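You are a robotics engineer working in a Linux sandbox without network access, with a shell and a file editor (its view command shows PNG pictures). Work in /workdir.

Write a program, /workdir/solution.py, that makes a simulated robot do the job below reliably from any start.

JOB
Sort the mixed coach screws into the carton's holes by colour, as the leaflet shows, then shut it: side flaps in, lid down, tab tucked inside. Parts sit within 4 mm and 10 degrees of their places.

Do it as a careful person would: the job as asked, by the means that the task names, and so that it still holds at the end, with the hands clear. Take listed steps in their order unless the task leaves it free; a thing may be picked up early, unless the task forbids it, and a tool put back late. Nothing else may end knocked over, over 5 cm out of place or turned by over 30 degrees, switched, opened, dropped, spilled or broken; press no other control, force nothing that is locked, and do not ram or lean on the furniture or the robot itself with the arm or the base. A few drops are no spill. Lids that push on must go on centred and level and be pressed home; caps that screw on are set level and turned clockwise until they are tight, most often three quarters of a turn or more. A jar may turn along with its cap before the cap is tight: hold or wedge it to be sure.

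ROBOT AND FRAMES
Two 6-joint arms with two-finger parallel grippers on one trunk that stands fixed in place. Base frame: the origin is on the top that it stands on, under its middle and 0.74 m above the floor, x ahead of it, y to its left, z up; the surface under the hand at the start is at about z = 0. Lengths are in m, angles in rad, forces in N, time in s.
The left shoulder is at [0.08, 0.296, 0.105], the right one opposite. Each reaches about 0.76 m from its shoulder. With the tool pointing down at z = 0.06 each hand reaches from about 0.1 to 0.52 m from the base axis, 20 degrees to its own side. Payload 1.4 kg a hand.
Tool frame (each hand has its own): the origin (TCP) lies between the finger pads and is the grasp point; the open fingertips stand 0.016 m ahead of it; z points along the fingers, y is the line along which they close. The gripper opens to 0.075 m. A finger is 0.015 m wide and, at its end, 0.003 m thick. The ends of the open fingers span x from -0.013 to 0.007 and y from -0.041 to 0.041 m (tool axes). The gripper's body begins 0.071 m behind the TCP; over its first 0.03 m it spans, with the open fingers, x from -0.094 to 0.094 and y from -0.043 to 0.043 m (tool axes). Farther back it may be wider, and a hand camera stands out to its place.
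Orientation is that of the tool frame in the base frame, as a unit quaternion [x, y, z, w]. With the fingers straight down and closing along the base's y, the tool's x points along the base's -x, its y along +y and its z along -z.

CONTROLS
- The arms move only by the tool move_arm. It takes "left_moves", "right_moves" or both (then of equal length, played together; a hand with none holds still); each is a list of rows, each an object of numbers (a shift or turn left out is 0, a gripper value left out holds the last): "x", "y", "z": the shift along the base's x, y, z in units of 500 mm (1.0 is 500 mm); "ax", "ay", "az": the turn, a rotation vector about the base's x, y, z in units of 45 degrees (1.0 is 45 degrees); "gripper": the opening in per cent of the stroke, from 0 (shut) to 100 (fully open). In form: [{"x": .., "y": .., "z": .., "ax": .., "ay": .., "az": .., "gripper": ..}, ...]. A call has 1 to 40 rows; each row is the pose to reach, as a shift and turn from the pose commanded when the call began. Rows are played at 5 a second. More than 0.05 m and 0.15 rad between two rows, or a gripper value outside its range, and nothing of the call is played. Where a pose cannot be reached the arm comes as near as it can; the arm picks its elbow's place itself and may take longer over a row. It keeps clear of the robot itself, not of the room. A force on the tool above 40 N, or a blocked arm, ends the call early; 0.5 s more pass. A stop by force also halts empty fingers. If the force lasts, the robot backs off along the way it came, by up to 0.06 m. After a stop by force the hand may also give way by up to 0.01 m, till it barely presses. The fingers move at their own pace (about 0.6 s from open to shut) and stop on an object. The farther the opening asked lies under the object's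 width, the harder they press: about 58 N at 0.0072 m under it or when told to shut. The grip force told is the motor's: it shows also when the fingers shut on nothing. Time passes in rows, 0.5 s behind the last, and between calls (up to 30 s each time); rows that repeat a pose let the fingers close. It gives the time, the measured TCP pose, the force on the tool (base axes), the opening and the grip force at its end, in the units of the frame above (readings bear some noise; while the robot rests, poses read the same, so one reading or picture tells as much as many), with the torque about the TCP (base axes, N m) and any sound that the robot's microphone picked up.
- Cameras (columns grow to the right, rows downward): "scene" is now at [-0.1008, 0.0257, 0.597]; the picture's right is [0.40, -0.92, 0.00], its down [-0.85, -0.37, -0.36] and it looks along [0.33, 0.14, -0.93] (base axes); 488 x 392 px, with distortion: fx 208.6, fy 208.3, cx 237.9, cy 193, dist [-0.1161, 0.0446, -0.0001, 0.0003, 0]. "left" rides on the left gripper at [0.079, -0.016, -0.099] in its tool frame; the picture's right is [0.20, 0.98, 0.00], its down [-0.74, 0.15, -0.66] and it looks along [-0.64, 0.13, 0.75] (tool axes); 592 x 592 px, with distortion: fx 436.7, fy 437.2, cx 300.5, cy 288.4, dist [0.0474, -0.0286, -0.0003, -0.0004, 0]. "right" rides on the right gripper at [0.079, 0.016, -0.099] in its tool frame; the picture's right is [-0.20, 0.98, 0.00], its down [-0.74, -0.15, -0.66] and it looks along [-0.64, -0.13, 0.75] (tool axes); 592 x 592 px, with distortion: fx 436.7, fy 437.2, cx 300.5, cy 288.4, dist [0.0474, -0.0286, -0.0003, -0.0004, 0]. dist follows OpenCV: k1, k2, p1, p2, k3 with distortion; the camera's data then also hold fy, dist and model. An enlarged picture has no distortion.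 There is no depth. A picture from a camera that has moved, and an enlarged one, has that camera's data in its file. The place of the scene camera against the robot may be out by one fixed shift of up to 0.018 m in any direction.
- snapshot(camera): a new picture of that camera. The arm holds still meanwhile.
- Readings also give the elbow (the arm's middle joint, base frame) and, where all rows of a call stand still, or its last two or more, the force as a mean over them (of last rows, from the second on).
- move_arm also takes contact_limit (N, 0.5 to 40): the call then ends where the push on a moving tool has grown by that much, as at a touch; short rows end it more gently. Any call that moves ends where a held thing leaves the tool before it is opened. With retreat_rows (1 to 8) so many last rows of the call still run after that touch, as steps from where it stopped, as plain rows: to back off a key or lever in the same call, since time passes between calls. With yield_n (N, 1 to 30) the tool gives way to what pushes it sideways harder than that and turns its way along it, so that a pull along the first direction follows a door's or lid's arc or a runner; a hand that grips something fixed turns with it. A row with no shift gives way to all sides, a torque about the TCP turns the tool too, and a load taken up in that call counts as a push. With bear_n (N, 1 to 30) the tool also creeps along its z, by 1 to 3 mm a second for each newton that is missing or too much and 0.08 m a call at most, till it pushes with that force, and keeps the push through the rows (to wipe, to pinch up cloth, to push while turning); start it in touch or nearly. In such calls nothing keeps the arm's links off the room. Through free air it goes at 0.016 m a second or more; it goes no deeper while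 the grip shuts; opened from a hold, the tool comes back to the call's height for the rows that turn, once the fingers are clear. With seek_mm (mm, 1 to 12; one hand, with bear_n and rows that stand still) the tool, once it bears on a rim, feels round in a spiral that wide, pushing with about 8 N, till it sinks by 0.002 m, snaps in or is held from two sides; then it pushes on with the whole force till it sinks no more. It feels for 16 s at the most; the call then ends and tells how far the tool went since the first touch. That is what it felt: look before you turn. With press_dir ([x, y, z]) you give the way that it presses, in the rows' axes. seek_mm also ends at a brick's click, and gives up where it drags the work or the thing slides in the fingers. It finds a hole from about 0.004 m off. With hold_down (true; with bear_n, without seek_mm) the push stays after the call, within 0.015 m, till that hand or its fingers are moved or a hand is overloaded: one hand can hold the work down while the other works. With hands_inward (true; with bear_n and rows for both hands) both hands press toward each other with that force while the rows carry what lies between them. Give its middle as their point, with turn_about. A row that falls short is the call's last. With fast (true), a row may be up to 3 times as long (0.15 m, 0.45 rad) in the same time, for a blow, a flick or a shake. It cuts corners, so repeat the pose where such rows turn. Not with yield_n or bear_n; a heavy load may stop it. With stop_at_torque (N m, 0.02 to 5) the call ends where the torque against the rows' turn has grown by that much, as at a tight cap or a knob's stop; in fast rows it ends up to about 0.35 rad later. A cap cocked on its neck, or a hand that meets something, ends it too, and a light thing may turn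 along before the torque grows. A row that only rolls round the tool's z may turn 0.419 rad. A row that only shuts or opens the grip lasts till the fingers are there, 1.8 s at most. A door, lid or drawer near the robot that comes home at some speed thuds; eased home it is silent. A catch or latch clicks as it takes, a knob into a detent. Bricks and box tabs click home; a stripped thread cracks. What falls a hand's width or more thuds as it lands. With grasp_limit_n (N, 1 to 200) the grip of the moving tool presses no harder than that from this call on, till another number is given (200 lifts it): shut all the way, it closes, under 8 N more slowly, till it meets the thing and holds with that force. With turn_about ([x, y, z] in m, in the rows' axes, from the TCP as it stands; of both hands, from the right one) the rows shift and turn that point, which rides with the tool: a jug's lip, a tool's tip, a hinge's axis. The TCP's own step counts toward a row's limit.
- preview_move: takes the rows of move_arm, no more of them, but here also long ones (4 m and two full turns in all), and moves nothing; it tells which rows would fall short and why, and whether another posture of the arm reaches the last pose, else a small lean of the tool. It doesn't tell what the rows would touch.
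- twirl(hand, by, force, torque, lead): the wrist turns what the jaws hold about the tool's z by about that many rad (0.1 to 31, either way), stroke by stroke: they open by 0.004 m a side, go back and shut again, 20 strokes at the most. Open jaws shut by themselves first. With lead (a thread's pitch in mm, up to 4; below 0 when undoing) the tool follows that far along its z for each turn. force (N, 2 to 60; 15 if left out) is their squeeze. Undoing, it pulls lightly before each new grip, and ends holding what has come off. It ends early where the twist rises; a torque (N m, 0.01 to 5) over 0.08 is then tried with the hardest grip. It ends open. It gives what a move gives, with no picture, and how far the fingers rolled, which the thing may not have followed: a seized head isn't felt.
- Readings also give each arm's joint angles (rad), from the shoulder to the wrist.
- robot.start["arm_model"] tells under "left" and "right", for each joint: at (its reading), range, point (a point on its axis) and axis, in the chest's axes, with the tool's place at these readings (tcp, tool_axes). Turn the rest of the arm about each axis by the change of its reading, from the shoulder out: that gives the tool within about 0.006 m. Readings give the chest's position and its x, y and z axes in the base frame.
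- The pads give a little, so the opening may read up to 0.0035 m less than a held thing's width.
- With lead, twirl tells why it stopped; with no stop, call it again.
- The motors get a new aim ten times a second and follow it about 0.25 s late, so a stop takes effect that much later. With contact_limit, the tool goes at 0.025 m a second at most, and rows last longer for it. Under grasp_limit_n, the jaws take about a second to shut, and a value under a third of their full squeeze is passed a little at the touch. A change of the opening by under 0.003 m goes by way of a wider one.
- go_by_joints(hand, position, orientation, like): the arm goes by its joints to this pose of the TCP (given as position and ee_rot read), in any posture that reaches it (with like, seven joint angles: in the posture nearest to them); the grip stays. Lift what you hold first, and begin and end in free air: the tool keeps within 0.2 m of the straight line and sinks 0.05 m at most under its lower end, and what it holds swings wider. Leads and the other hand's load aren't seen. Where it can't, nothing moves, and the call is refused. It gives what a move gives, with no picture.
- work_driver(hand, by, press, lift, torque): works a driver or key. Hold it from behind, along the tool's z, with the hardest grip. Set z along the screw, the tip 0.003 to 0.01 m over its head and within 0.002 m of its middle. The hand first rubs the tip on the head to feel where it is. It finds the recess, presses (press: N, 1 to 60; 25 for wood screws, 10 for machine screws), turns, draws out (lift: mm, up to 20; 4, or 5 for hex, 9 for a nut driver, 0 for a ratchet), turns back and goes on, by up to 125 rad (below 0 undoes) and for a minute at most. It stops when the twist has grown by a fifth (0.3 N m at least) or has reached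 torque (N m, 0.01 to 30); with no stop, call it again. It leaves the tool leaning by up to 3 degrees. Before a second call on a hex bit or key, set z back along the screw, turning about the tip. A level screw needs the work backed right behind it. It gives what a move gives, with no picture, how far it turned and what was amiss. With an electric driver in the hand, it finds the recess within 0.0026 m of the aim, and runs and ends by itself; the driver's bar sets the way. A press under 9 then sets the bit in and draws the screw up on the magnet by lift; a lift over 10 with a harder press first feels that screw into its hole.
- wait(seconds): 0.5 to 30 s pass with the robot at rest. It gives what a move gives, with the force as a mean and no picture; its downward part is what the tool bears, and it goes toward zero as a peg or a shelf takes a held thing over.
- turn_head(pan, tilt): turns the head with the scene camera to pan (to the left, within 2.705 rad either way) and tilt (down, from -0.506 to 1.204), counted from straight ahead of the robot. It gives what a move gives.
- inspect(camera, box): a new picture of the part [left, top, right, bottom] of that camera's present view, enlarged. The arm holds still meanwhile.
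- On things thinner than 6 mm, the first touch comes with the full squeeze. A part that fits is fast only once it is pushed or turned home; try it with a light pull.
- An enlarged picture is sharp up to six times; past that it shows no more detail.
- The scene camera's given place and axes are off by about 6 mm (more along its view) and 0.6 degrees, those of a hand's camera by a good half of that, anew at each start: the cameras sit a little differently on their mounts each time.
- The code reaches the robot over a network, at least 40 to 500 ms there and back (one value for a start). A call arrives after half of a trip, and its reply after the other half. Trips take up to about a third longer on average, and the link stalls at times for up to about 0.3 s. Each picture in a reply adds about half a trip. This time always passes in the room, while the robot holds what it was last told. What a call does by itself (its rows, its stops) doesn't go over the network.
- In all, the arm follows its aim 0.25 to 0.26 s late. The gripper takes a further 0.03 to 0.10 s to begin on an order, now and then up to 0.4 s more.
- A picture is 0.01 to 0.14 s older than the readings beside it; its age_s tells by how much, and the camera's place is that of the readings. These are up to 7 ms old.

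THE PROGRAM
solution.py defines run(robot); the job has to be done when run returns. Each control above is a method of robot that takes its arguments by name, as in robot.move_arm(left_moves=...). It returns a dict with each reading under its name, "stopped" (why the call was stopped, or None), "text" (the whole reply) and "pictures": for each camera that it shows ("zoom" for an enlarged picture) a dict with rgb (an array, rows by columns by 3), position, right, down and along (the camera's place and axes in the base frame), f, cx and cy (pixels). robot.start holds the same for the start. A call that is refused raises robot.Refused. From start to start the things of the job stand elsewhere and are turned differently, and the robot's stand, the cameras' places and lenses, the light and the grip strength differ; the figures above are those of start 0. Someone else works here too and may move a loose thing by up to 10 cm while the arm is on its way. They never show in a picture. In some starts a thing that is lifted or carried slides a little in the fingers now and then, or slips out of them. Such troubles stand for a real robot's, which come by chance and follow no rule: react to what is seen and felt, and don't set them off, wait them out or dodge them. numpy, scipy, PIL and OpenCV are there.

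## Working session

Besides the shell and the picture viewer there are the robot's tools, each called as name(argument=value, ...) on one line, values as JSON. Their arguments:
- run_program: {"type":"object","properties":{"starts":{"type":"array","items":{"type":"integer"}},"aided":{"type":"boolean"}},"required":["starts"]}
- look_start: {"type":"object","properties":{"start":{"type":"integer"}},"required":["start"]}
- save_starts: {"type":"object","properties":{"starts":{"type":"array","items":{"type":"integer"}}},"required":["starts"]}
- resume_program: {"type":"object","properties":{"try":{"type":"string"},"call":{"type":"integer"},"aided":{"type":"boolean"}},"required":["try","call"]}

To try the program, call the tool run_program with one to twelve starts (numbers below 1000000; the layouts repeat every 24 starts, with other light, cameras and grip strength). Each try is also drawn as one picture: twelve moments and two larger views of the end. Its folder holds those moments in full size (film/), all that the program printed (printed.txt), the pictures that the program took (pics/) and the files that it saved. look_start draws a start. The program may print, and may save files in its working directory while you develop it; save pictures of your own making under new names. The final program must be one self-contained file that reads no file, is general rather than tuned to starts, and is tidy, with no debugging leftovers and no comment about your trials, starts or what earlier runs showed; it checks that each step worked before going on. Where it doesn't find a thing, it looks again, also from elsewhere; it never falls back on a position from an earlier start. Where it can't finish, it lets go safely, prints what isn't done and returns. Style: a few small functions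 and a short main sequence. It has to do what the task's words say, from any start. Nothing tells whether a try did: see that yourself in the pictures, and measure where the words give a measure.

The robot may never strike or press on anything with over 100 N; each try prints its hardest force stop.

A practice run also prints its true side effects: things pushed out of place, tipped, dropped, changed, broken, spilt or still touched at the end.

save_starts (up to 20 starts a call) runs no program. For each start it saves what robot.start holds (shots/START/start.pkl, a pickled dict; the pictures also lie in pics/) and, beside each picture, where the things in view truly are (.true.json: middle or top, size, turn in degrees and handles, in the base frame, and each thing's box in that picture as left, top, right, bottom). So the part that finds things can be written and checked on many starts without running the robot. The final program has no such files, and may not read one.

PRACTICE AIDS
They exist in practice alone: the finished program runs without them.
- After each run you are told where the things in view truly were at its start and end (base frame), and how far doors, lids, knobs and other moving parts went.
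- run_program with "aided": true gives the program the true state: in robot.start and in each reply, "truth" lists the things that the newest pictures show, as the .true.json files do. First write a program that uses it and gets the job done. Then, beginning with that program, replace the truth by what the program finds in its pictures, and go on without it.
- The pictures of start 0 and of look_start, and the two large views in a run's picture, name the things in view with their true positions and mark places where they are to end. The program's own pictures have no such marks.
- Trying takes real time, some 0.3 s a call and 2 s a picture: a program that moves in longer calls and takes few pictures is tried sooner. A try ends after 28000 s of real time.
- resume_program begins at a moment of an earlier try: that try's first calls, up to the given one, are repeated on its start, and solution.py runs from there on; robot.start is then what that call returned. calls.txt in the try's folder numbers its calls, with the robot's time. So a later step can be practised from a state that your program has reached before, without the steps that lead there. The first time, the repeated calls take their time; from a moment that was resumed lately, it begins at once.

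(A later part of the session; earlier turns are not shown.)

run_program(starts=[24,26,27,29,30,31,32,33,34,35,36,37], aided=true)

```text
start 24: the program ran to its end; ended at 443 s after 240 calls; force stops 0; side effects: none; picture: runs/036_start24/film.png
truly, at the start (base frame, m): coach screw carton middle [0.175, 0.14, 0.028], turned -73.0 degrees; yellow coach screw middle [0.23, 0.384, 0.029], turned -66.0 degrees; yellow coach screw middle [0.174, -0.063, 0.029], turned -79.0 degrees; yellow coach screw middle [0.214, -0.004, 0.029], turned -79.0 degrees; black coach screw middle [0.184, 0.363, 0.029], turned -66.0 degrees; black coach screw middle [0.223, -0.054, 0.029], turned -79.0 degrees; zinc coach screw middle [0.165, -0.014, 0.029], turned -79.0 degrees; coach screw carton tab middle [0.267, 0.168, 0.132], turned to 36.0 degrees (shut 5.0, open 100.0); coach screw carton lid middle [0.244, 0.161, 0.092], turned to 128.0 degrees (shut 0.0, open 200.0); left coach screw carton flap middle [0.15, 0.222, 0.069], turned to 132.0 degrees (shut 0.0, open 200.0); screw block middle [0.197, 0.396, 0.014], turned -66.0 degrees; right coach screw carton flap middle [0.2, 0.056, 0.068], turned to 138.0 degrees (shut 0.0, open 200.0); leaflet middle [0.419, 0.425, 0.133], turned -99.0 degrees; screw block middle [0.194, -0.034, 0.014], turned -79.0 degrees
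truly, at the end (base frame, m): coach screw carton middle [0.184, 0.143, 0.028], turned -71.0 degrees; yellow coach screw middle [0.16, 0.152, 0.027], turned -11.0 degrees; yellow coach screw middle [0.198, 0.165, 0.027], turned -12.0 degrees; black coach screw middle [0.171, 0.121, 0.027], turned 169.0 degrees; black coach screw middle [0.209, 0.133, 0.027], turned -11.0 degrees; zinc coach screw middle [0.182, 0.088, 0.027], turned -72.0 degrees; zinc coach screw middle [0.22, 0.101, 0.027], turned 48.0 degrees; leaflet middle [0.419, 0.425, 0.133], turned -99.0 degrees; screw block middle [0.196, 0.396, 0.014], turned -66.0 degrees; left coach screw carton flap middle [0.165, 0.198, 0.057], turned to 1.5 degrees (shut 0.0, open 200.0); coach screw carton lid middle [0.186, 0.143, 0.059], turned to 0.0 degrees (shut 0.0, open 200.0); coach screw carton tab middle [0.145, 0.129, 0.052], turned to 5.8 degrees (shut 5.0, open 100.0)
truly, parts that move: coach screw carton tab turns from 5 (shut) to 100 (open) degrees: 36 at the start, -15 to 36 on the way, 5.8 at the end; coach screw carton lid turns from 0 (shut) to 200 (open) degrees: 128 at the start, -0 to 128.7 on the way, 0 at the end; left coach screw carton flap turns from 0 (shut) to 200 (open) degrees: 132 at the start, -0 to 132 on the way, 1.5 at the end; right coach screw carton flap turns from 0 (shut) to 200 (open) degrees: 138 at the start, -0 to 138.1 on the way, 1.5 at the end

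start 26: the program ran to its end; ended at 16 s after 17 calls; force stops 0; side effects: none; picture: runs/036_start26/film.png
truly, at the start (base frame, m): coach screw carton middle [0.178, 0.186, 0.028], turned -80.0 degrees; yellow coach screw middle [0.199, 0.39, 0.029], turned -116.0 degrees; yellow coach screw middle [0.223, 0.323, 0.029], turned -116.0 degrees; yellow coach screw middle [0.242, -0.133, 0.029], turned -53.0 degrees; yellow coach screw middle [0.252, -0.063, 0.029], turned -53.0 degrees; black coach screw middle [0.177, 0.345, 0.029], turned -116.0 degrees; black coach screw middle [0.282, -0.103, 0.029], turned -53.0 degrees; zinc coach screw middle [0.244, 0.368, 0.029], turned -116.0 degrees; zinc coach screw middle [0.212, -0.092, 0.029], turned -53.0 degrees; coach screw carton tab middle [0.273, 0.203, 0.132], turned to 36.0 degrees (shut 5.0, open 100.0); coach screw carton lid middle [0.249, 0.199, 0.092], turned to 128.0 degrees (shut 0.0, open 200.0); leaflet middle [0.429, 0.338, 0.133], turned -86.0 degrees; left coach screw carton flap middle [0.163, 0.271, 0.069], turned to 132.0 degrees (shut 0.0, open 200.0); screw block middle [0.211, 0.357, 0.014], turned -116.0 degrees; right coach screw carton flap middle [0.194, 0.1, 0.068], turned to 138.0 degrees (shut 0.0, open 200.0); screw block middle [0.247, -0.098, 0.014], turned -53.0 degrees
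truly, at the end (base frame, m): coach screw carton middle [0.178, 0.186, 0.028], turned -80.0 degrees; yellow coach screw middle [0.199, 0.39, 0.029], turned -116.0 degrees; yellow coach screw middle [0.223, 0.323, 0.029], turned -116.0 degrees; yellow coach screw middle [0.242, -0.133, 0.029], turned -53.0 degrees; yellow coach screw middle [0.252, -0.063, 0.029], turned -53.0 degrees; black coach screw middle [0.177, 0.345, 0.029], turned -116.0 degrees; black coach screw middle [0.282, -0.103, 0.029], turned -53.0 degrees; zinc coach screw middle [0.244, 0.368, 0.029], turned -116.0 degrees; zinc coach screw middle [0.212, -0.092, 0.029], turned -53.0 degrees; coach screw carton tab middle [0.273, 0.203, 0.132], turned to 36.0 degrees (shut 5.0, open 100.0); leaflet middle [0.429, 0.338, 0.133], turned -86.0 degrees; coach screw carton lid middle [0.249, 0.199, 0.092], turned to 128.0 degrees (shut 0.0, open 200.0); left coach screw carton flap middle [0.163, 0.271, 0.069], turned to 132.0 degrees (shut 0.0, open 200.0); screw block middle [0.211, 0.357, 0.014], turned -116.0 degrees; screw block middle [0.247, -0.098, 0.014], turned -53.0 degrees; right coach screw carton flap middle [0.194, 0.1, 0.068], turned to 138.0 degrees (shut 0.0, open 200.0)
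truly, parts that move: coach screw carton tab turns from 5 (shut) to 100 (open) degrees: 36 at the start, 36 to 36 on the way, 36 at the end; coach screw carton lid turns from 0 (shut) to 200 (open) degrees: 128 at the start, 128 to 128 on the way, 128 at the end; left coach screw carton flap turns from 0 (shut) to 200 (open) degrees: 132 at the start, 132 to 132 on the way, 132 at the end; right coach screw carton flap turns from 0 (shut) to 200 (open) degrees: 138 at the start, 138 to 138 on the way, 138 at the end
ine 1186, in run
    scene.survey()
    ~~~~~~~~~~~~^^
  File "solution.py", line 820, in survey
    self.find(self.leaflet)
    ~~~~~~~~~^^^^^^^^^^^^^^
  File "solution.py", line 802, in find
    raise Trouble(f"the {thing.name} is not to be seen")
<run_path>.Trouble: the leaflet is not to be seen

start 27: the program ran to its end; ended at 460 s after 242 calls; force stops 0; side effects: none; picture: runs/036_start27/film.png
truly, at the start (base frame, m): coach screw carton middle [0.19, 0.147, 0.028], turned -85.0 degrees; yellow coach screw middle [0.217, 0.332, 0.029], turned -80.0 degrees; yellow coach screw middle [0.275, 0.292, 0.029], turned -80.0 degrees; yellow coach screw middle [0.135, -0.086, 0.029], turned -74.0 degrees; yellow coach screw middle [0.169, -0.024, 0.029], turned -74.0 degrees; black coach screw middle [0.226, 0.283, 0.029], turned -80.0 degrees; black coach screw middle [0.183, -0.072, 0.029], turned -74.0 degrees; zinc coach screw middle [0.267, 0.341, 0.029], turned -80.0 degrees; zinc coach screw middle [0.121, -0.038, 0.029], turned -74.0 degrees; leaflet middle [0.424, 0.346, 0.133], turned -91.0 degrees; screw block middle [0.246, 0.312, 0.014], turned -80.0 degrees; coach screw carton tab middle [0.286, 0.155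, 0.132], turned to 36.0 degrees (shut 5.0, open 100.0); left coach screw carton flap middle [0.183, 0.233, 0.069], turned to 132.0 degrees (shut 0.0, open 200.0); coach screw carton lid middle [0.262, 0.153, 0.092], turned to 128.0 degrees (shut 0.0, open 200.0); right coach screw carton flap middle [0.197, 0.06, 0.068], turned to 138.0 degrees (shut 0.0, open 200.0); screw block middle [0.152, -0.055, 0.014], turned -74.0 degrees
truly, at the end (base frame, m): coach screw carton middle [0.193, 0.146, 0.028], turned -85.0 degrees; yellow coach screw middle [0.169, 0.196, 0.027], turned -145.0 degrees; yellow coach screw middle [0.212, 0.165, 0.027], turned -25.0 degrees; yellow coach screw middle [0.171, 0.162, 0.027], turned -25.0 degrees; black coach screw middle [0.175, 0.128, 0.027], turned -146.0 degrees; black coach screw middle [0.214, 0.131, 0.027], turned -25.0 degrees; zinc coach screw middle [0.178, 0.093, 0.027], turned -85.0 degrees; zinc coach screw middle [0.217, 0.097, 0.027], turned -25.0 degrees; coach screw carton tab middle [0.162, 0.144, 0.106], turned to 35.9 degrees (shut 5.0, open 100.0); coach screw carton lid middle [0.203, 0.147, 0.084], turned to 35.5 degrees (shut 0.0, open 200.0); right coach screw carton flap middle [0.198, 0.088, 0.061], turned to 14.3 degrees (shut 0.0, open 200.0); left coach screw carton flap middle [0.188, 0.205, 0.061], turned to 14.3 degrees (shut 0.0, open 200.0); screw block middle [0.152, -0.056, 0.014], turned -74.0 degrees; screw block middle [0.246, 0.312, 0.014], turned -80.0 degrees; leaflet middle [0.424, 0.346, 0.133], turned -91.0 degrees
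truly, parts that move: coach screw carton tab turns from 5 (shut) to 100 (open) degrees: 36 at the start, 35.9 to 36 on the way, 35.9 at the end; left coach screw carton flap turns from 0 (shut) to 200 (open) degrees: 132 at the start, -0 to 132.1 on the way, 14.3 at the end; coach screw carton lid turns from 0 (shut) to 200 (open) degrees: 128 at the start, 13.4 to 129.7 on the way, 35.5 at the end; right coach screw carton flap turns from 0 (shut) to 200 (open) degrees: 138 at the start, -0 to 138.1 on the way, 14.3 at the end
rm, gap, poses)
    ~~~~~~~~^^^^^^^^^^^^^^^^^
  File "solution.py", line 1095, in approach
    check(arm, scene.carton)
    ~~~~~^^^^^^^^^^^^^^^^^^^
  File "solution.py", line 909, in check
    raise Trouble(f"the {thing.name} is not where it was")
<run_path>.Trouble: the carton is not where it was

start 29: the program ran to its end; ended at 201 s after 145 calls; force stops 0; side effects: none; picture: runs/036_start29/film.png
truly, at the start (base frame, m): coach screw carton middle [0.215, 0.052, 0.028], turned -90.0 degrees; yellow coach screw middle [0.186, 0.249, 0.029], turned -104.0 degrees; yellow coach screw middle [0.223, 0.189, 0.029], turned -104.0 degrees; yellow coach screw middle [0.246, -0.164, 0.029], turned -63.0 degrees; yellow coach screw middle [0.267, -0.096, 0.029], turned -63.0 degrees; black coach screw middle [0.175, 0.2, 0.029], turned -104.0 degrees; black coach screw middle [0.29, -0.141, 0.029], turned -63.0 degrees; zinc coach screw middle [0.235, 0.237, 0.029], turned -104.0 degrees; zinc coach screw middle [0.223, -0.12, 0.029], turned -63.0 degrees; leaflet middle [0.435, 0.271, 0.133], turned -94.0 degrees; screw block middle [0.205, 0.219, 0.014], turned -104.0 degrees; left coach screw carton flap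 middle [0.216, 0.138, 0.069], turned to 132.0 degrees (shut 0.0, open 200.0); screw block middle [0.257, -0.13, 0.014], turned -63.0 degrees; coach screw carton tab middle [0.311, 0.051, 0.132], turned to 36.0 degrees (shut 5.0, open 100.0); coach screw carton lid middle [0.287, 0.051, 0.092], turned to 128.0 degrees (shut 0.0, open 200.0); right coach screw carton flap middle [0.214, -0.036, 0.068], turned to 138.0 degrees (shut 0.0, open 200.0)
truly, at the end (base frame, m): coach screw carton middle [0.216, 0.052, 0.028], turned -91.0 degrees; yellow coach screw middle [0.196, 0.103, 0.027], turned -91.0 degrees; yellow coach screw middle [0.236, 0.102, 0.027], turned -151.0 degrees; yellow coach screw middle [0.236, 0.068, 0.027], turned -30.0 degrees; yellow coach screw middle [0.196, 0.07, 0.027], turned -31.0 degrees; black coach screw middle [0.173, 0.2, 0.029], turned -103.0 degrees; black coach screw middle [0.235, 0.035, 0.027], turned -31.0 degrees; zinc coach screw middle [0.235, 0.237, 0.029], turned -104.0 degrees; zinc coach screw middle [0.222, -0.12, 0.029], turned -63.0 degrees; left coach screw carton flap middle [0.217, 0.138, 0.069], turned to 132.0 degrees (shut 0.0, open 200.0); screw block middle [0.204, 0.219, 0.014], turned -104.0 degrees; coach screw carton lid middle [0.287, 0.051, 0.092], turned to 127.9 degrees (shut 0.0, open 200.0); coach screw carton tab middle [0.312, 0.05, 0.132], turned to 36.0 degrees (shut 5.0, open 100.0); right coach screw carton flap middle [0.214, -0.035, 0.068], turned to 138.0 degrees (shut 0.0, open 200.0); leaflet middle [0.435, 0.271, 0.133], turned -94.0 degrees; screw block middle [0.256, -0.13, 0.014], turned -63.0 degrees
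truly, parts that move: left coach screw carton flap turns from 0 (shut) to 200 (open) degrees: 132 at the start, 132 to 132 on the way, 132 at the end; coach screw carton tab turns from 5 (shut) to 100 (open) degrees: 36 at the start, 36 to 36 on the way, 36 at the end; coach screw carton lid turns from 0 (shut) to 200 (open) degrees: 128 at the start, 127.7 to 128.1 on the way, 127.9 at the end; right coach screw carton flap turns from 0 (shut) to 200 (open) degrees: 138 at the start, 138 to 138 on the way, 138 at the end
~~~~~~~^^^^^^^^^^^^^^^^^^^^^^^^^^^^^^
  File "solution.py", line 775, in play
    raise Trouble(f"a move ended early: {reply['stopped'] or 'out of reach'}")
<run_path>.Trouble: a move ended early: stopped in row 9 (left hand): the held thing left the tool; the commanded pose is now the measured one

start 30: the program ran to its end; ended at 120 s after 79 calls; force stops 0; side effects: none; picture: runs/036_start30/film.png
truly, at the start (base frame, m): coach screw carton middle [0.205, 0.175, 0.028], turned -119.0 degrees; yellow coach screw middle [0.245, 0.343, 0.029], turned -120.0 degrees; yellow coach screw middle [0.117, -0.045, 0.029], turned -112.0 degrees; yellow coach screw middle [0.182, -0.017, 0.029], turned -112.0 degrees; black coach screw middle [0.202, 0.368, 0.029], turned -120.0 degrees; black coach screw middle [0.163, -0.064, 0.029], turned -112.0 degrees; zinc coach screw middle [0.27, 0.386, 0.029], turned -120.0 degrees; zinc coach screw middle [0.135, 0.001, 0.029], turned -112.0 degrees; left coach screw carton flap middle [0.246, 0.251, 0.069], turned to 132.0 degrees (shut 0.0, open 200.0); screw block middle [0.236, 0.377, 0.014], turned -120.0 degrees; coach screw carton lid middle [0.268, 0.14, 0.092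], turned to 128.0 degrees (shut 0.0, open 200.0); coach screw carton tab middle [0.289, 0.129, 0.132], turned to 36.0 degrees (shut 5.0, open 100.0); leaflet middle [0.431, 0.458, 0.133], turned -90.0 degrees; right coach screw carton flap middle [0.162, 0.099, 0.068], turned to 138.0 degrees (shut 0.0, open 200.0); screw block middle [0.149, -0.031, 0.014], turned -112.0 degrees
truly, at the end (base frame, m): coach screw carton middle [0.204, 0.176, 0.028], turned -119.0 degrees; yellow coach screw middle [0.211, 0.23, 0.027], turned -59.0 degrees; yellow coach screw middle [0.247, 0.211, 0.027], turned -59.0 degrees; yellow coach screw middle [0.117, -0.044, 0.029], turned -112.0 degrees; yellow coach screw middle [0.182, -0.017, 0.029], turned -112.0 degrees; black coach screw middle [0.202, 0.368, 0.029], turned -120.0 degrees; black coach screw middle [0.163, -0.064, 0.029], turned -112.0 degrees; zinc coach screw middle [0.27, 0.386, 0.029], turned -120.0 degrees; zinc coach screw middle [0.135, 0.001, 0.029], turned -112.0 degrees; screw block middle [0.149, -0.031, 0.014], turned -112.0 degrees; right coach screw carton flap middle [0.162, 0.099, 0.068], turned to 138.0 degrees (shut 0.0, open 200.0); coach screw carton lid middle [0.267, 0.141, 0.091], turned to 128.6 degrees (shut 0.0, open 200.0); coach screw carton tab middle [0.289, 0.129, 0.132], turned to 36.0 degrees (shut 5.0, open 100.0); leaflet middle [0.431, 0.458, 0.133], turned -90.0 degrees; left coach screw carton flap middle [0.245, 0.251, 0.069], turned to 132.0 degrees (shut 0.0, open 200.0); screw block middle [0.236, 0.377, 0.014], turned -120.0 degrees
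truly, parts that move: left coach screw carton flap turns from 0 (shut) to 200 (open) degrees: 132 at the start, 132 to 132 on the way, 132 at the end; coach screw carton lid turns from 0 (shut) to 200 (open) degrees: 128 at the start, 128 to 128.6 on the way, 128.6 at the end; coach screw carton tab turns from 5 (shut) to 100 (open) degrees: 36 at the start, 36 to 36 on the way, 36 at the end; right coach screw carton flap turns from 0 (shut) to 200 (open) degrees: 138 at the start, 138 to 138 on the way, 138 at the end
~~~~~~^^^^^^^^^^^^^^^^^^^^^^^^^^^^^^
  File "solution.py", line 775, in play
    raise Trouble(f"a move ended early: {reply['stopped'] or 'out of reach'}")
<run_path>.Trouble: a move ended early: stopped in row 9 (right hand): the held thing left the tool; the commanded pose is now the measured one

start 31: the program ran to its end; ended at 551 s after 255 calls; force stops 0; side effects: none; picture: runs/036_start31/film.png
truly, at the start (base frame, m): coach screw carton middle [0.213, 0.132, 0.028], turned -84.0 degrees; yellow coach screw middle [0.228, 0.312, 0.029], turned -85.0 degrees; yellow coach screw middle [0.171, -0.152, 0.029], turned -118.0 degrees; yellow coach screw middle [0.238, -0.131, 0.029], turned -118.0 degrees; black coach screw middle [0.178, 0.308, 0.029], turned -85.0 degrees; black coach screw middle [0.215, -0.175, 0.029], turned -118.0 degrees; zinc coach screw middle [0.224, 0.362, 0.029], turned -85.0 degrees; zinc coach screw middle [0.194, -0.108, 0.029], turned -118.0 degrees; leaflet middle [0.413, 0.343, 0.133], turned -90.0 degrees; left coach screw carton flap middle [0.204, 0.217, 0.069], turned to 132.0 degrees (shut 0.0, open 200.0); coach screw carton tab middle [0.309, 0.141, 0.132], turned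 to 36.0 degrees (shut 5.0, open 100.0); screw block middle [0.201, 0.335, 0.014], turned -85.0 degrees; coach screw carton lid middle [0.284, 0.139, 0.092], turned to 128.0 degrees (shut 0.0, open 200.0); screw block middle [0.204, -0.142, 0.014], turned -118.0 degrees; right coach screw carton flap middle [0.221, 0.045, 0.068], turned to 138.0 degrees (shut 0.0, open 200.0)
truly, at the end (base frame, m): coach screw carton middle [0.221, 0.134, 0.028], turned -82.0 degrees; yellow coach screw middle [0.199, 0.148, 0.027], turned -22.0 degrees; yellow coach screw middle [0.239, 0.154, 0.027], turned -22.0 degrees; black coach screw middle [0.203, 0.114, 0.027], turned 158.0 degrees; black coach screw middle [0.243, 0.121, 0.027], turned -23.0 degrees; zinc coach screw middle [0.248, 0.087, 0.027], turned 158.0 degrees; zinc coach screw middle [0.209, 0.081, 0.027], turned -23.0 degrees; leaflet middle [0.413, 0.343, 0.133], turned -90.0 degrees; screw block middle [0.2, 0.335, 0.014], turned -85.0 degrees; left coach screw carton flap middle [0.212, 0.191, 0.057], turned to 1.5 degrees (shut 0.0, open 200.0); screw block middle [0.204, -0.142, 0.014], turned -118.0 degrees; coach screw carton lid middle [0.223, 0.134, 0.059], turned to 0.0 degrees (shut 0.0, open 200.0); coach screw carton tab middle [0.18, 0.128, 0.052], turned to 5.8 degrees (shut 5.0, open 100.0); right coach screw carton flap middle [0.229, 0.076, 0.057], turned to 1.5 degrees (shut 0.0, open 200.0)
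truly, parts that move: left coach screw carton flap turns from 0 (shut) to 200 (open) degrees: 132 at the start, -0 to 132.1 on the way, 1.5 at the end; coach screw carton tab turns from 5 (shut) to 100 (open) degrees: 36 at the start, -15 to 36 on the way, 5.8 at the end; coach screw carton lid turns from 0 (shut) to 200 (open) degrees: 128 at the start, -0 to 129.4 on the way, 0 at the end; right coach screw carton flap turns from 0 (shut) to 200 (open) degrees: 138 at the start, -0 to 138.2 on the way, 1.5 at the end

start 32: the program ran to its end; ended at 446 s after 253 calls; force stops 0; side effects: none; picture: runs/036_start32/film.png
truly, at the start (base frame, m): coach screw carton middle [0.146, 0.111, 0.028], turned -96.0 degrees; yellow coach screw middle [0.217, 0.345, 0.029], turned -123.0 degrees; yellow coach screw middle [0.231, 0.276, 0.029], turned -123.0 degrees; yellow coach screw middle [0.149, -0.074, 0.029], turned -121.0 degrees; yellow coach screw middle [0.218, -0.058, 0.029], turned -121.0 degrees; black coach screw middle [0.19, 0.303, 0.029], turned -123.0 degrees; black coach screw middle [0.192, -0.1, 0.029], turned -121.0 degrees; zinc coach screw middle [0.259, 0.317, 0.029], turned -123.0 degrees; zinc coach screw middle [0.175, -0.032, 0.029], turned -121.0 degrees; screw block middle [0.224, 0.31, 0.014], turned -123.0 degrees; leaflet middle [0.434, 0.383, 0.133], turned -90.0 degrees; left coach screw carton flap middle [0.154, 0.197, 0.069], turned to 132.0 degrees (shut 0.0, open 200.0); coach screw carton tab middle [0.242, 0.101, 0.132], turned to 36.0 degrees (shut 5.0, open 100.0); coach screw carton lid middle [0.217, 0.104, 0.092], turned to 128.0 degrees (shut 0.0, open 200.0); right coach screw carton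 flap middle [0.137, 0.024, 0.068], turned to 138.0 degrees (shut 0.0, open 200.0); screw block middle [0.184, -0.066, 0.014], turned -121.0 degrees
truly, at the end (base frame, m): coach screw carton middle [0.151, 0.114, 0.028], turned -95.0 degrees; yellow coach screw middle [0.175, 0.164, 0.027], turned -95.0 degrees; yellow coach screw middle [0.135, 0.167, 0.027], turned 86.0 degrees; yellow coach screw middle [0.172, 0.13, 0.027], turned 145.0 degrees; yellow coach screw middle [0.132, 0.133, 0.027], turned 25.0 degrees; black coach screw middle [0.13, 0.098, 0.027], turned 145.0 degrees; black coach screw middle [0.17, 0.095, 0.027], turned -35.0 degrees; zinc coach screw middle [0.166, 0.062, 0.027], turned -155.0 degrees; zinc coach screw middle [0.127, 0.065, 0.027], turned -155.0 degrees; leaflet middle [0.434, 0.383, 0.133], turned -90.0 degrees; screw block middle [0.224, 0.31, 0.014], turned -123.0 degrees; left coach screw carton flap middle [0.156, 0.172, 0.057], turned to 1.5 degrees (shut 0.0, open 200.0); coach screw carton lid middle [0.153, 0.114, 0.059], turned to 0.0 degrees (shut 0.0, open 200.0)
truly, parts that move: left coach screw carton flap turns from 0 (shut) to 200 (open) degrees: 132 at the start, -0 to 132.1 on the way, 1.5 at the end; coach screw carton tab turns from 5 (shut) to 100 (open) degrees: 36 at the start, -13.9 to 36 on the way, 5.8 at the end; coach screw carton lid turns from 0 (shut) to 200 (open) degrees: 128 at the start, -0 to 129.6 on the way, 0 at the end; right coach screw carton flap turns from 0 (shut) to 200 (open) degrees: 138 at the start, -0 to 138.1 on the way, 1.5 at the end

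start 33: the program ran to its end; ended at 103 s after 65 calls; force stops 0; side effects: none; picture: runs/036_start33/film.png
truly, at the start (base frame, m): coach screw carton middle [0.16, 0.153, 0.028], turned -110.0 degrees; yellow coach screw middle [0.215, 0.398, 0.029], turned -112.0 degrees; yellow coach screw middle [0.242, 0.332, 0.029], turned -112.0 degrees; yellow coach screw middle [0.169, -0.171, 0.029], turned -57.0 degrees; yellow coach screw middle [0.183, -0.102, 0.029], turned -57.0 degrees; black coach screw middle [0.195, 0.352, 0.029], turned -112.0 degrees; black coach screw middle [0.211, -0.144, 0.029], turned -57.0 degrees; zinc coach screw middle [0.261, 0.379, 0.029], turned -112.0 degrees; zinc coach screw middle [0.141, -0.129, 0.029], turned -57.0 degrees; left coach screw carton flap middle [0.19, 0.234, 0.069], turned to 132.0 degrees (shut 0.0, open 200.0); screw block middle [0.228, 0.365, 0.014], turned -112.0 degrees; leaflet middle [0.434, 0.436, 0.133], turned -91.0 degrees; coach screw carton tab middle [0.251, 0.12, 0.132], turned to 36.0 degrees (shut 5.0, open 100.0); coach screw carton lid middle [0.228, 0.128, 0.092], turned to 128.0 degrees (shut 0.0, open 200.0); right coach screw carton flap middle [0.13, 0.071, 0.068], turned to 138.0 degrees (shut 0.0, open 200.0); screw block middle [0.176, -0.136, 0.014], turned -57.0 degrees
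truly, at the end (base frame, m): coach screw carton middle [0.16, 0.153, 0.028], turned -110.0 degrees; yellow coach screw middle [0.197, 0.193, 0.027], turned -170.0 degrees; yellow coach screw middle [0.159, 0.208, 0.027], turned -111.0 degrees; yellow coach screw middle [0.169, -0.171, 0.029], turned -57.0 degrees; yellow coach screw middle [0.183, -0.102, 0.029], turned -57.0 degrees; black coach screw middle [0.195, 0.351, 0.029], turned -112.0 degrees; black coach screw middle [0.211, -0.144, 0.029], turned -57.0 degrees; zinc coach screw middle [0.261, 0.378, 0.029], turned -112.0 degrees; zinc coach screw middle [0.141, -0.129, 0.029], turned -57.0 degrees; screw block middle [0.176, -0.136, 0.014], turned -57.0 degrees; right coach screw carton flap middle [0.13, 0.071, 0.068], turned to 138.0 degrees (shut 0.0, open 200.0); coach screw carton tab middle [0.251, 0.119, 0.132], turned to 36.0 degrees (shut 5.0, open 100.0); coach screw carton lid middle [0.228, 0.128, 0.091], turned to 128.1 degrees (shut 0.0, open 200.0); leaflet middle [0.434, 0.436, 0.133], turned -91.0 degrees; left coach screw carton flap middle [0.19, 0.233, 0.069], turned to 132.0 degrees (shut 0.0, open 200.0); screw block middle [0.228, 0.365, 0.014], turned -112.0 degrees
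truly, parts that move: left coach screw carton flap turns from 0 (shut) to 200 (open) degrees: 132 at the start, 132 to 132 on the way, 132 at the end; coach screw carton tab turns from 5 (shut) to 100 (open) degrees: 36 at the start, 36 to 36 on the way, 36 at the end; coach screw carton lid turns from 0 (shut) to 200 (open) degrees: 128 at the start, 128 to 128.1 on the way, 128.1 at the end; right coach screw carton flap turns from 0 (shut) to 200 (open) degrees: 138 at the start, 138 to 138 on the way, 138 at the end
~~~~~~~~~~~~~~^^^^^^^^^^^^^^^^^^^^^^^^^^^^^^
  File "solution.py", line 775, in play
    raise Trouble(f"a move ended early: {reply['stopped'] or 'out of reach'}")
<run_path>.Trouble: a move ended early: stopped in row 13 (right hand): the arm was blocked; the commanded pose is now the measured one

start 34: the program ran to its end; ended at 433 s after 257 calls; force stops 0; side effects: none; picture: runs/036_start34/film.png
truly, at the start (base frame, m): coach screw carton middle [0.187, 0.148, 0.028], turned -87.0 degrees; yellow coach screw middle [0.215, 0.359, 0.029], turned -81.0 degrees; yellow coach screw middle [0.266, -0.111, 0.029], turned -100.0 degrees; yellow coach screw middle [0.323, -0.07, 0.029], turned -100.0 degrees; black coach screw middle [0.315, -0.12, 0.029], turned -100.0 degrees; zinc coach screw middle [0.274, -0.062, 0.029], turned -100.0 degrees; coach screw carton tab middle [0.284, 0.154, 0.132], turned to 36.0 degrees (shut 5.0, open 100.0); left coach screw carton flap middle [0.183, 0.234, 0.069], turned to 132.0 degrees (shut 0.0, open 200.0); coach screw carton lid middle [0.259, 0.152, 0.092], turned to 128.0 degrees (shut 0.0, open 200.0); leaflet middle [0.43, 0.428, 0.133], turned -91.0 degrees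; screw block middle [0.186, 0.379, 0.014], turned -81.0 degrees; screw block middle [0.295, -0.091, 0.014], turned -100.0 degrees; right coach screw carton flap middle [0.192, 0.061, 0.068], turned to 138.0 degrees (shut 0.0, open 200.0)
truly, at the end (base frame, m): coach screw carton middle [0.193, 0.15, 0.028], turned -86.0 degrees; yellow coach screw middle [0.172, 0.166, 0.027], turned -25.0 degrees; yellow coach screw middle [0.212, 0.169, 0.027], turned -26.0 degrees; black coach screw middle [0.175, 0.132, 0.027], turned 154.0 degrees; black coach screw middle [0.215, 0.135, 0.027], turned -26.0 degrees; zinc coach screw middle [0.178, 0.097, 0.027], turned -86.0 degrees; zinc coach screw middle [0.218, 0.101, 0.027], turned -27.0 degrees; leaflet middle [0.43, 0.428, 0.133], turned -91.0 degrees; left coach screw carton flap middle [0.189, 0.208, 0.057], turned to 1.5 degrees (shut 0.0, open 200.0); screw block middle [0.186, 0.379, 0.014], turned -81.0 degrees; coach screw carton lid middle [0.195, 0.15, 0.059], turned to 0.0 degrees (shut 0.0, open 200.0); screw block middle [0.294, -0.091, 0.014], turned -100.0 degrees; coach screw carton tab middle [0.152, 0.147, 0.052], turned to 5.8 degrees (shut 5.0, open 100.0); right coach screw carton flap middle [0.198, 0.092, 0.057], turned to 1.5 degrees (shut 0.0, open 200.0)
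truly, parts that move: coach screw carton tab turns from 5 (shut) to 100 (open) degrees: 36 at the start, -7.6 to 36 on the way, 5.8 at the end; left coach screw carton flap turns from 0 (shut) to 200 (open) degrees: 132 at the start, -0 to 132.1 on the way, 1.5 at the end; coach screw carton lid turns from 0 (shut) to 200 (open) degrees: 128 at the start, -0 to 129.4 on the way, 0 at the end; right coach screw carton flap turns from 0 (shut) to 200 (open) degrees: 138 at the start, -0 to 138.1 on the way, 1.5 at the end

start 35: the program ran to its end; ended at 573 s after 327 calls; force stops 0; side effects: none; picture: runs/036_start35/film.png
truly, at the start (base frame, m): coach screw carton middle [0.148, 0.041, 0.028], turned -91.0 degrees; yellow coach screw middle [0.21, 0.322, 0.029], turned -94.0 degrees; yellow coach screw middle [0.256, 0.268, 0.029], turned -94.0 degrees; yellow coach screw middle [0.187, -0.233, 0.029], turned -78.0 degrees; yellow coach screw middle [0.225, -0.173, 0.029], turned -78.0 degrees; black coach screw middle [0.206, 0.272, 0.029], turned -94.0 degrees; black coach screw middle [0.236, -0.222, 0.029], turned -78.0 degrees; zinc coach screw middle [0.26, 0.318, 0.029], turned -94.0 degrees; zinc coach screw middle [0.177, -0.184, 0.029], turned -78.0 degrees; screw block middle [0.233, 0.295, 0.014], turned -94.0 degrees; leaflet middle [0.445, 0.265, 0.133], turned -90.0 degrees; screw block middle [0.206, -0.203, 0.014], turned -78.0 degrees; left coach screw carton flap middle [0.149, 0.127, 0.069], turned to 132.0 degrees (shut 0.0, open 200.0); coach screw carton tab middle [0.244, 0.04, 0.132], turned to 36.0 degrees (shut 5.0, open 100.0); coach screw carton lid middle [0.22, 0.041, 0.092], turned to 128.0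 degrees (shut 0.0, open 200.0); right coach screw carton flap middle [0.147, -0.046, 0.068], turned to 138.0 degrees (shut 0.0, open 200.0)
truly, at the end (base frame, m): coach screw carton middle [0.175, 0.066, 0.028], turned -89.0 degrees; yellow coach screw middle [0.194, 0.118, 0.027], turned 143.0 degrees; yellow coach screw middle [0.154, 0.117, 0.027], turned -145.0 degrees; yellow coach screw middle [0.155, 0.083, 0.027], turned -85.0 degrees; yellow coach screw middle [0.195, 0.084, 0.027], turned -32.0 degrees; black coach screw middle [0.196, 0.049, 0.027], turned -91.0 degrees; black coach screw middle [0.156, 0.048, 0.027], turned -26.0 degrees; zinc coach screw middle [0.196, 0.015, 0.027], turned -150.0 degrees; zinc coach screw middle [0.157, 0.014, 0.027], turned -32.0 degrees; leaflet middle [0.445, 0.265, 0.133], turned -90.0 degrees; screw block middle [0.232, 0.295, 0.014], turned -94.0 degrees; screw block middle [0.206, -0.203, 0.014], turned -78.0 degrees; left coach screw carton flap middle [0.174, 0.124, 0.057], turned to 1.5 degrees (shut 0.0, open 200.0)
truly, parts that move: left coach screw carton flap turns from 0 (shut) to 200 (open) degrees: 132 at the start, -0 to 132.1 on the way, 1.5 at the end; coach screw carton tab turns from 5 (shut) to 100 (open) degrees: 36 at the start, -0.7 to 62.3 on the way, 5.8 at the end; coach screw carton lid turns from 0 (shut) to 200 (open) degrees: 128 at the start, 0 to 130 on the way, 0 at the end; right coach screw carton flap turns from 0 (shut) to 200 (open) degrees: 138 at the start, -0 to 138.1 on the way, 1.5 at the end

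start 36: the program ran to its end; ended at 636 s after 329 calls; force stops 0; side effects: none; picture: runs/036_start36/film.png
truly, at the start (base frame, m): coach screw carton middle [0.137, 0.065, 0.028], turned -98.0 degrees; yellow coach screw middle [0.205, 0.379, 0.029], turned -107.0 degrees; yellow coach screw middle [0.237, 0.316, 0.029], turned -107.0 degrees; yellow coach screw middle [0.216, -0.262, 0.029], turned -58.0 degrees; yellow coach screw middle [0.231, -0.193, 0.029], turned -58.0 degrees; black coach screw middle [0.19, 0.331, 0.029], turned -107.0 degrees; black coach screw middle [0.258, -0.235, 0.029], turned -58.0 degrees; zinc coach screw middle [0.252, 0.364, 0.029], turned -107.0 degrees; zinc coach screw middle [0.189, -0.22, 0.029], turned -58.0 degrees; leaflet middle [0.437, 0.269, 0.133], turned -86.0 degrees; screw block middle [0.221, 0.347, 0.014], turned -107.0 degrees; screw block middle [0.223, -0.228, 0.014], turned -58.0 degrees; left coach screw carton flap middle [0.148, 0.151, 0.069], turned to 132.0 degrees (shut 0.0, open 200.0); coach screw carton tab middle [0.232, 0.053, 0.132], turned to 36.0 degrees (shut 5.0, open 100.0); coach screw carton lid middle [0.208, 0.056, 0.092], turned to 128.0 degrees (shut 0.0, open 200.0); right coach screw carton flap middle [0.125, -0.021, 0.068], turned to 138.0 degrees (shut 0.0, open 200.0)
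truly, at the end (base frame, m): coach screw carton middle [0.166, 0.089, 0.028], turned -92.0 degrees; yellow coach screw middle [0.188, 0.14, 0.027], turned -92.0 degrees; yellow coach screw middle [0.148, 0.142, 0.027], turned 88.0 degrees; yellow coach screw middle [0.147, 0.107, 0.027], turned 86.0 degrees; yellow coach screw middle [0.187, 0.106, 0.027], turned 15.0 degrees; black coach screw middle [0.146, 0.074, 0.027], turned 146.0 degrees; black coach screw middle [0.186, 0.072, 0.027], turned 19.0 degrees; zinc coach screw middle [0.184, 0.037, 0.027], turned -152.0 degrees; zinc coach screw middle [0.145, 0.039, 0.027], turned -43.0 degrees; leaflet middle [0.437, 0.269, 0.133], turned -86.0 degrees; screw block middle [0.221, 0.347, 0.014], turned -107.0 degrees; screw block middle [0.223, -0.228, 0.014], turned -58.0 degrees; left coach screw carton flap middle [0.168, 0.148, 0.057], turned to 1.5 degrees (shut 0.0, open 200.0); coach screw carton lid middle [0.168, 0.089, 0.059], turned to 0.0 degrees (shut 0.0, open 200.0)
truly, parts that move: left coach screw carton flap turns from 0 (shut) to 200 (open) degrees: 132 at the start, -0 to 132.1 on the way, 1.5 at the end; coach screw carton tab turns from 5 (shut) to 100 (open) degrees: 36 at the start, -1 to 62.5 on the way, 5.8 at the end; coach screw carton lid turns from 0 (shut) to 200 (open) degrees: 128 at the start, 0 to 130.4 on the way, 0 at the end; right coach screw carton flap turns from 0 (shut) to 200 (open) degrees: 138 at the start, -0 to 138.1 on the way, 1.5 at the end

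start 37: the program ran to its end; ended at 444 s after 249 calls; force stops 0; side effects: none; picture: runs/036_start37/film.png
truly, at the start (base frame, m): coach screw carton middle [0.167, 0.109, 0.028], turned -95.0 degrees; yellow coach screw middle [0.292, 0.389, 0.029], turned -85.0 degrees; yellow coach screw middle [0.116, -0.137, 0.029], turned -112.0 degrees; yellow coach screw middle [0.181, -0.109, 0.029], turned -112.0 degrees; black coach screw middle [0.242, 0.384, 0.029], turned -85.0 degrees; black coach screw middle [0.162, -0.156, 0.029], turned -112.0 degrees; zinc coach screw middle [0.288, 0.438, 0.029], turned -85.0 degrees; zinc coach screw middle [0.135, -0.091, 0.029], turned -112.0 degrees; screw block middle [0.265, 0.411, 0.014], turned -85.0 degrees; left coach screw carton flap middle [0.174, 0.195, 0.069], turned to 132.0 degrees (shut 0.0, open 200.0); leaflet middle [0.45, 0.407, 0.133], turned -90.0 degrees; coach screw carton tab middle [0.263, 0.101, 0.132], turned to 36.0 degrees (shut 5.0, open 100.0); coach screw carton lid middle [0.239, 0.103, 0.092], turned to 128.0 degrees (shut 0.0, open 200.0); right coach screw carton flap middle [0.161, 0.022, 0.068], turned to 138.0 degrees (shut 0.0, open 200.0); screw block middle [0.149, -0.123, 0.014], turned -112.0 degrees
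truly, at the end (base frame, m): coach screw carton middle [0.173, 0.111, 0.028], turned -94.0 degrees; yellow coach screw middle [0.157, 0.163, 0.027], turned 146.0 degrees; yellow coach screw middle [0.197, 0.161, 0.027], turned -93.0 degrees; yellow coach screw middle [0.154, 0.129, 0.027], turned 145.0 degrees; yellow coach screw middle [0.195, 0.127, 0.027], turned -35.0 degrees; black coach screw middle [0.153, 0.095, 0.027], turned -154.0 degrees; black coach screw middle [0.192, 0.093, 0.027], turned -34.0 degrees; zinc coach screw middle [0.189, 0.058, 0.027], turned -153.0 degrees; zinc coach screw middle [0.15, 0.061, 0.027], turned 145.0 degrees; leaflet middle [0.45, 0.407, 0.133], turned -90.0 degrees; screw block middle [0.265, 0.411, 0.014], turned -85.0 degrees; left coach screw carton flap middle [0.177, 0.169, 0.057], turned to 1.5 degrees (shut 0.0, open 200.0); coach screw carton lid middle [0.175, 0.11, 0.059], turned to 0.0 degrees (shut 0.0, open 200.0); coach screw carton tab middle [0.132, 0.113, 0.052], turned to 5.8 degrees (shut 5.0, open 100.0); screw block middle [0.149, -0.123, 0.014], turned -112.0 degrees
truly, parts that move: left coach screw carton flap turns from 0 (shut) to 200 (open) degrees: 132 at the start, -0 to 132.1 on the way, 1.5 at the end; coach screw carton tab turns from 5 (shut) to 100 (open) degrees: 36 at the start, -5.7 to 36 on the way, 5.8 at the end; coach screw carton lid turns from 0 (shut) to 200 (open) degrees: 128 at the start, -0 to 129.9 on the way, 0 at the end; right coach screw carton flap turns from 0 (shut) to 200 (open) degrees: 138 at the start, -0 to 138.1 on the way, 1.5 at the end
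```

```bash
cd /workdir; for n in 29 30; do echo == $n; tail -22 runs/036_start$n/notes.txt | grep -v '^  \s*[~a-zF]\|^  File' | cut -c1-200; done; grep -h tips runs/036*/notes.txt | awk '{printf "%s ",$5}'; echo; grep -c MOVED runs/036*/notes.txt | tr '\n' ' '; grep -h 'TEXT' runs/036*/notes.txt | sort | uniq -c
```

```text
== 29
<run_path>.Trouble: a move ended early: stopped in row 9 (left hand): the held thing left the tool; the commanded pose is now the measured one
real 352 s cpu 30
== 30
<run_path>.Trouble: a move ended early: stopped in row 9 (right hand): the held thing left the tool; the commanded pose is now the measured one
real 222 s cpu 21
1.21 0.901 2.23 2.09 2.02 1.72 1.86 1.92 1.95 2.05 0.668 0.797 1.9 1.5 1.42 1.54 2.75 0.772 1.15 1.33 1.83 1.55 0.868 1.2 
runs/036_start24/notes.txt:1 runs/036_start26/notes.txt:5 runs/036_start27/notes.txt:5 runs/036_start29/notes.txt:1 runs/036_start30/notes.txt:2 runs/036_start31/notes.txt:2 runs/036_start32/notes.txt:2 runs/036_start33/notes.txt:2 runs/036_start34/notes.txt:1 runs/036_start35/notes.txt:2 runs/036_start36/notes.txt:1 runs/036_start37/notes.txt:1      31    TEXT heard: thud
     10    TEXT heard: thud, thud
      3    TEXT heard: thud, thud, thud, thud
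```

```bash
cd /workdir && python3 - <<'E'
import pickle
for n in (29,30,33):
    st,log=pickle.load(open(f'runs/036_start{n}/log.pkl','rb'))
    print('=====',n)
    for e in log[-5:]:
        r=e[2]
        if e[0]!='move_arm':print(e[0]);continue
        side='left' if 'left_moves' in e[1] else 'right'
        print(len(e[1][side+'_moves']),side,e[1][side+'_moves'][-1].get('gripper'),r[side+'_position'],r[side+'_finger_gap'],r[side+'_finger_force'],r[side+'_ft_force'],r['stopped'],r[side+'_joint angles'])
E
```

```text
===== 29
snapshot
5 left None [0.1742, 0.1979, 0.0549] 0.0277 0.0 [-0.2, -0.1, 1.9] None [0.817, -0.648, 0.0, 2.538, 0.923, 1.77, 0.469]
1 left None [0.1736, 0.1987, 0.0545] 0.0277 0.0 [0.7, -1.4, -0.1] None [0.822, -0.656, 0.0, 2.543, 0.925, 1.775, 0.471]
2 left 0.0 [0.174, 0.199, 0.0546] 0.0117 60.2 [-0.4, -0.4, 0.8] None [0.817, -0.656, 0.0, 2.543, 0.925, 1.775, 0.466]
9 left None [0.1738, 0.2005, 0.1022] 0.0 46.1 [0.2, 1.6, 0.3] stopped in row 9 (left hand): the held thing left the tool; the commanded pose is now the measured one [0.812, -0.654, 0.0, 2.353, 1.115, 1.773, 0.463]
===== 30
1 right None [0.1217, -0.0453, 0.054] 0.028 0.1 [-1.4, -0.8, -0.9] None [1.178, 0.002, 0.0, 2.107, 1.042, 1.073, -1.553]
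1 right None [0.1225, -0.043, 0.056] 0.028 0.0 [0.5, 1.5, -0.5] None [1.178, -0.003, 0.0, 2.103, 1.035, 1.073, -1.546]
1 right None [0.1221, -0.0435, 0.0564] 0.028 0.1 [0.3, 0.9, 0.0] None [1.182, -0.009, 0.0, 2.107, 1.033, 1.079, -1.545]
2 right 0.0 [0.122, -0.0434, 0.0564] 0.0122 56.8 [0.4, -0.2, 0.4] None [1.182, -0.009, 0.0, 2.107, 1.033, 1.077, -1.545]
9 right None [0.1223, -0.0447, 0.1104] 0.0 43.8 [0.2, 0.9, 0.6] stopped in row 9 (right hand): the held thing left the tool; the commanded pose is now the measured one [1.182, -0.045, 0.0, 1.925, 1.258, 1.082, -1.548]
===== 33
2 left 26.666666666666668 [0.154, 0.1994, 0.0572] 0.0199 0.1 [-0.3, 0.1, 0.1] None [0.806, -0.672, 0.0, 2.529, 1.002, 1.679, 0.473]
5 left None [0.1544, 0.1997, 0.1208] 0.0199 0.1 [-0.5, 0.0, -0.3] None [0.799, -0.651, 0.0, 2.269, 1.239, 1.676, 0.468]
13 left None [0.3141, 0.3774, 0.3803] 0.0199 0.0 [0.9, -1.0, 0.9] None [-0.297, -0.794, 0.0, 1.941, 0.513, 1.571, 0.002]
2 right 37.333333333333336 [0.3265, -0.2995, 0.3805] 0.0285 0.1 [0.7, -1.1, 0.4] None [-0.003, -0.794, 0.0, 1.944, 0.506, 1.559, -0.007]
13 right None [0.1731, -0.1352, 0.1449] 0.0285 0.0 [0.1, -0.2, -1.1] stopped in row 13 (right hand): the arm was blocked; the commanded pose is now the measured one [0.991, -0.6, 0.0, 2.203, 1.038, 1.726, 0.51]
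```

```bash
cd /workdir && for n in 29 30; do echo == $n; grep -v '^  ' runs/036_start$n/notes.txt | tail -8 | cut -c1-200; tail -3 runs/036_start$n/calls.txt | cut -c1-300; ls runs/036_start$n runs/036_start$n/film; done; grep -h "gripped\|probe" runs/036*/notes.txt | awk '/gripped/{printf "%s ",$4} END{print ""}'; grep -h "probe" runs/036*/notes.txt | awk '{printf "%s ",$NF}'; echo; grep -h "over hole" runs/036*/notes.txt | grep -o 'hole . .*' | awk '{print}' | grep -o '[a-z]\[[^]]* [56][0-9]\] t[0-9]* y-\?[0-9]*' | sed 's/.*\] //' | sort | uniq -c | tr '\n' ';'
```

```text
== 29
#133 t181 seated [0.3 0.1 0.6] [0.02 0.28 0.07] y[-51 -21  27] t0 y0 y[-50  19  27] t0 y0 y[-16  20  27] t0 y1 y[-18 -20  27] t3 y0 b[17 19 27] t0 y0
#135 t184 plan black left 22 second block 2 5 0.443 y[-51 -21  27] t0 y0 y[-50  19  27] t0 y0 y[-16  20  27] t0 y1 y[-18 -20  27] t3 y0 b[17 19 27] t0 y0
#139 t193 locate left second block 110 1 1.97e-20  prior err [-3.07 -2.2 ] 0.2
#141 t195 locate left second block 149 0.961 0  prior err [-3.19 -2.01] 0.3
#144 t199 gripped 0.0117 [-2.33  0.    5.53]
Traceback (most recent call last):
<run_path>.Trouble: a move ended early: stopped in row 9 (left hand): the held thing left the tool; the commanded pose is now the measured one
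real 352 s cpu 30
143 197.8 s move_arm
144 199.0 s move_arm
145 201.3 s move_arm
runs/036_start29:
calls.txt
film
film.png
log.pkl
notes.txt
pics
printed.txt
solution.py
states.pkl

runs/036_start29/film:
00_0s.png
01_15s.png
02_29s.png
03_47s.png
04_65s.png
05_77s.png
06_98s.png
07_110s.png
08_132s.png
09_154s.png
10_173s.png
11_201s.png
== 30
#65 t95 seated [ 0.4  0.2 -0.1] [ 0.08 -0.31  0.44] y[-52 -20  27] t1 y0 y[-51  21  27] t4 y0
#67 t98 plan yellow right 29 second block 2 2 0.267 y[-51 -20  27] t0 y0 y[-51  21  27] t4 y0
#71 t110 locate right second block 95 1 0.441  prior err [-7.63  0.9 ] -0.2
#73 t112 locate right second block 62 1 0.739  prior err [-6.61  0.83] 0.1
#78 t118 gripped 0.0122 [-1.38  0.    6.27]
Traceback (most recent call last):
<run_path>.Trouble: a move ended early: stopped in row 9 (right hand): the held thing left the tool; the commanded pose is now the measured one
real 222 s cpu 21
77 116.5 s move_arm
78 117.7 s move_arm
79 120.1 s move_arm
runs/036_start30:
calls.txt
film
film.png
log.pkl
notes.txt
pics
printed.txt
solution.py
states.pkl

runs/036_start30/film:
00_0s.png
01_8s.png
02_22s.png
03_30s.png
04_44s.png
05_55s.png
06_65s.png
07_78s.png
08_90s.png
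09_96s.png
10_110s.png
11_120s.png
0.0119 0.0119 0.012 0.0118 0.0115 0.012 0.012 0.0122 0.012 0.0121 0.0117 0.012 0.012 0.012 0.0123 0.0123 0.0118 0.0121 0.0121 0.0119 0.0121 0.0117 0.0119 0.0119 0.0122 0.012 0.0121 0.0118 0.0118 0.012 0.0117 0.0121 0.0119 0.012 0.0115 0.0119 0.0119 0.0116 0.0121 0.0122 0.0123 0.0119 0.0119 0.0118 0.0119 0.012 0.0121 0.0121 0.0119 0.0119 0.0118 0.0119 0.0119 0.0121 0.0121 0.0122 0.0118 0.0118 0.0122 0.012 0.0121 0.0117 0.0121 0.012 0.012 0.012 0.0119 0.012 0.0122 0.0121 0.0121 0.0119 0.012 0.0119 0.012 
12.53] 12.12] 14.24] 15.38] 16.02] 12.75] 12.58] 15.95] 11.66] 12.32] 14.88] 12.87] ] 12.78] 14.86] 13.06] 13.85] ] ] 13.93] 12.39] 11.98] 13.88] 12.56] 14.68] 14.79] 14.12] 16.74] 12.92] 14.29] 13.98] 11.32] ] ] 13.19] 17.85] 13.28] 13.96] 12.34] 13.31] 13.12] 13.47] 11.74] 15.44] 16.56] 12.66] 13.58] 14.21] 13.65] 11.57] 10.98] ] 16.44] ] 15.13] 15.26] 14.09] 12.24] 13.42] 14.47] 18.83] 12.42] 13.06] 12.06] 14.25] ] 11.78] 14.15] 17.28] ] 11.68] ] 15.89] 
      3 t0 y-1;     16 t0 y0;      1 t0 y1;      5 t1 y-1;     35 t1 y0;      2 t1 y1;      2 t2 y-1;      8 t2 y0;      1 t3 y0;
```

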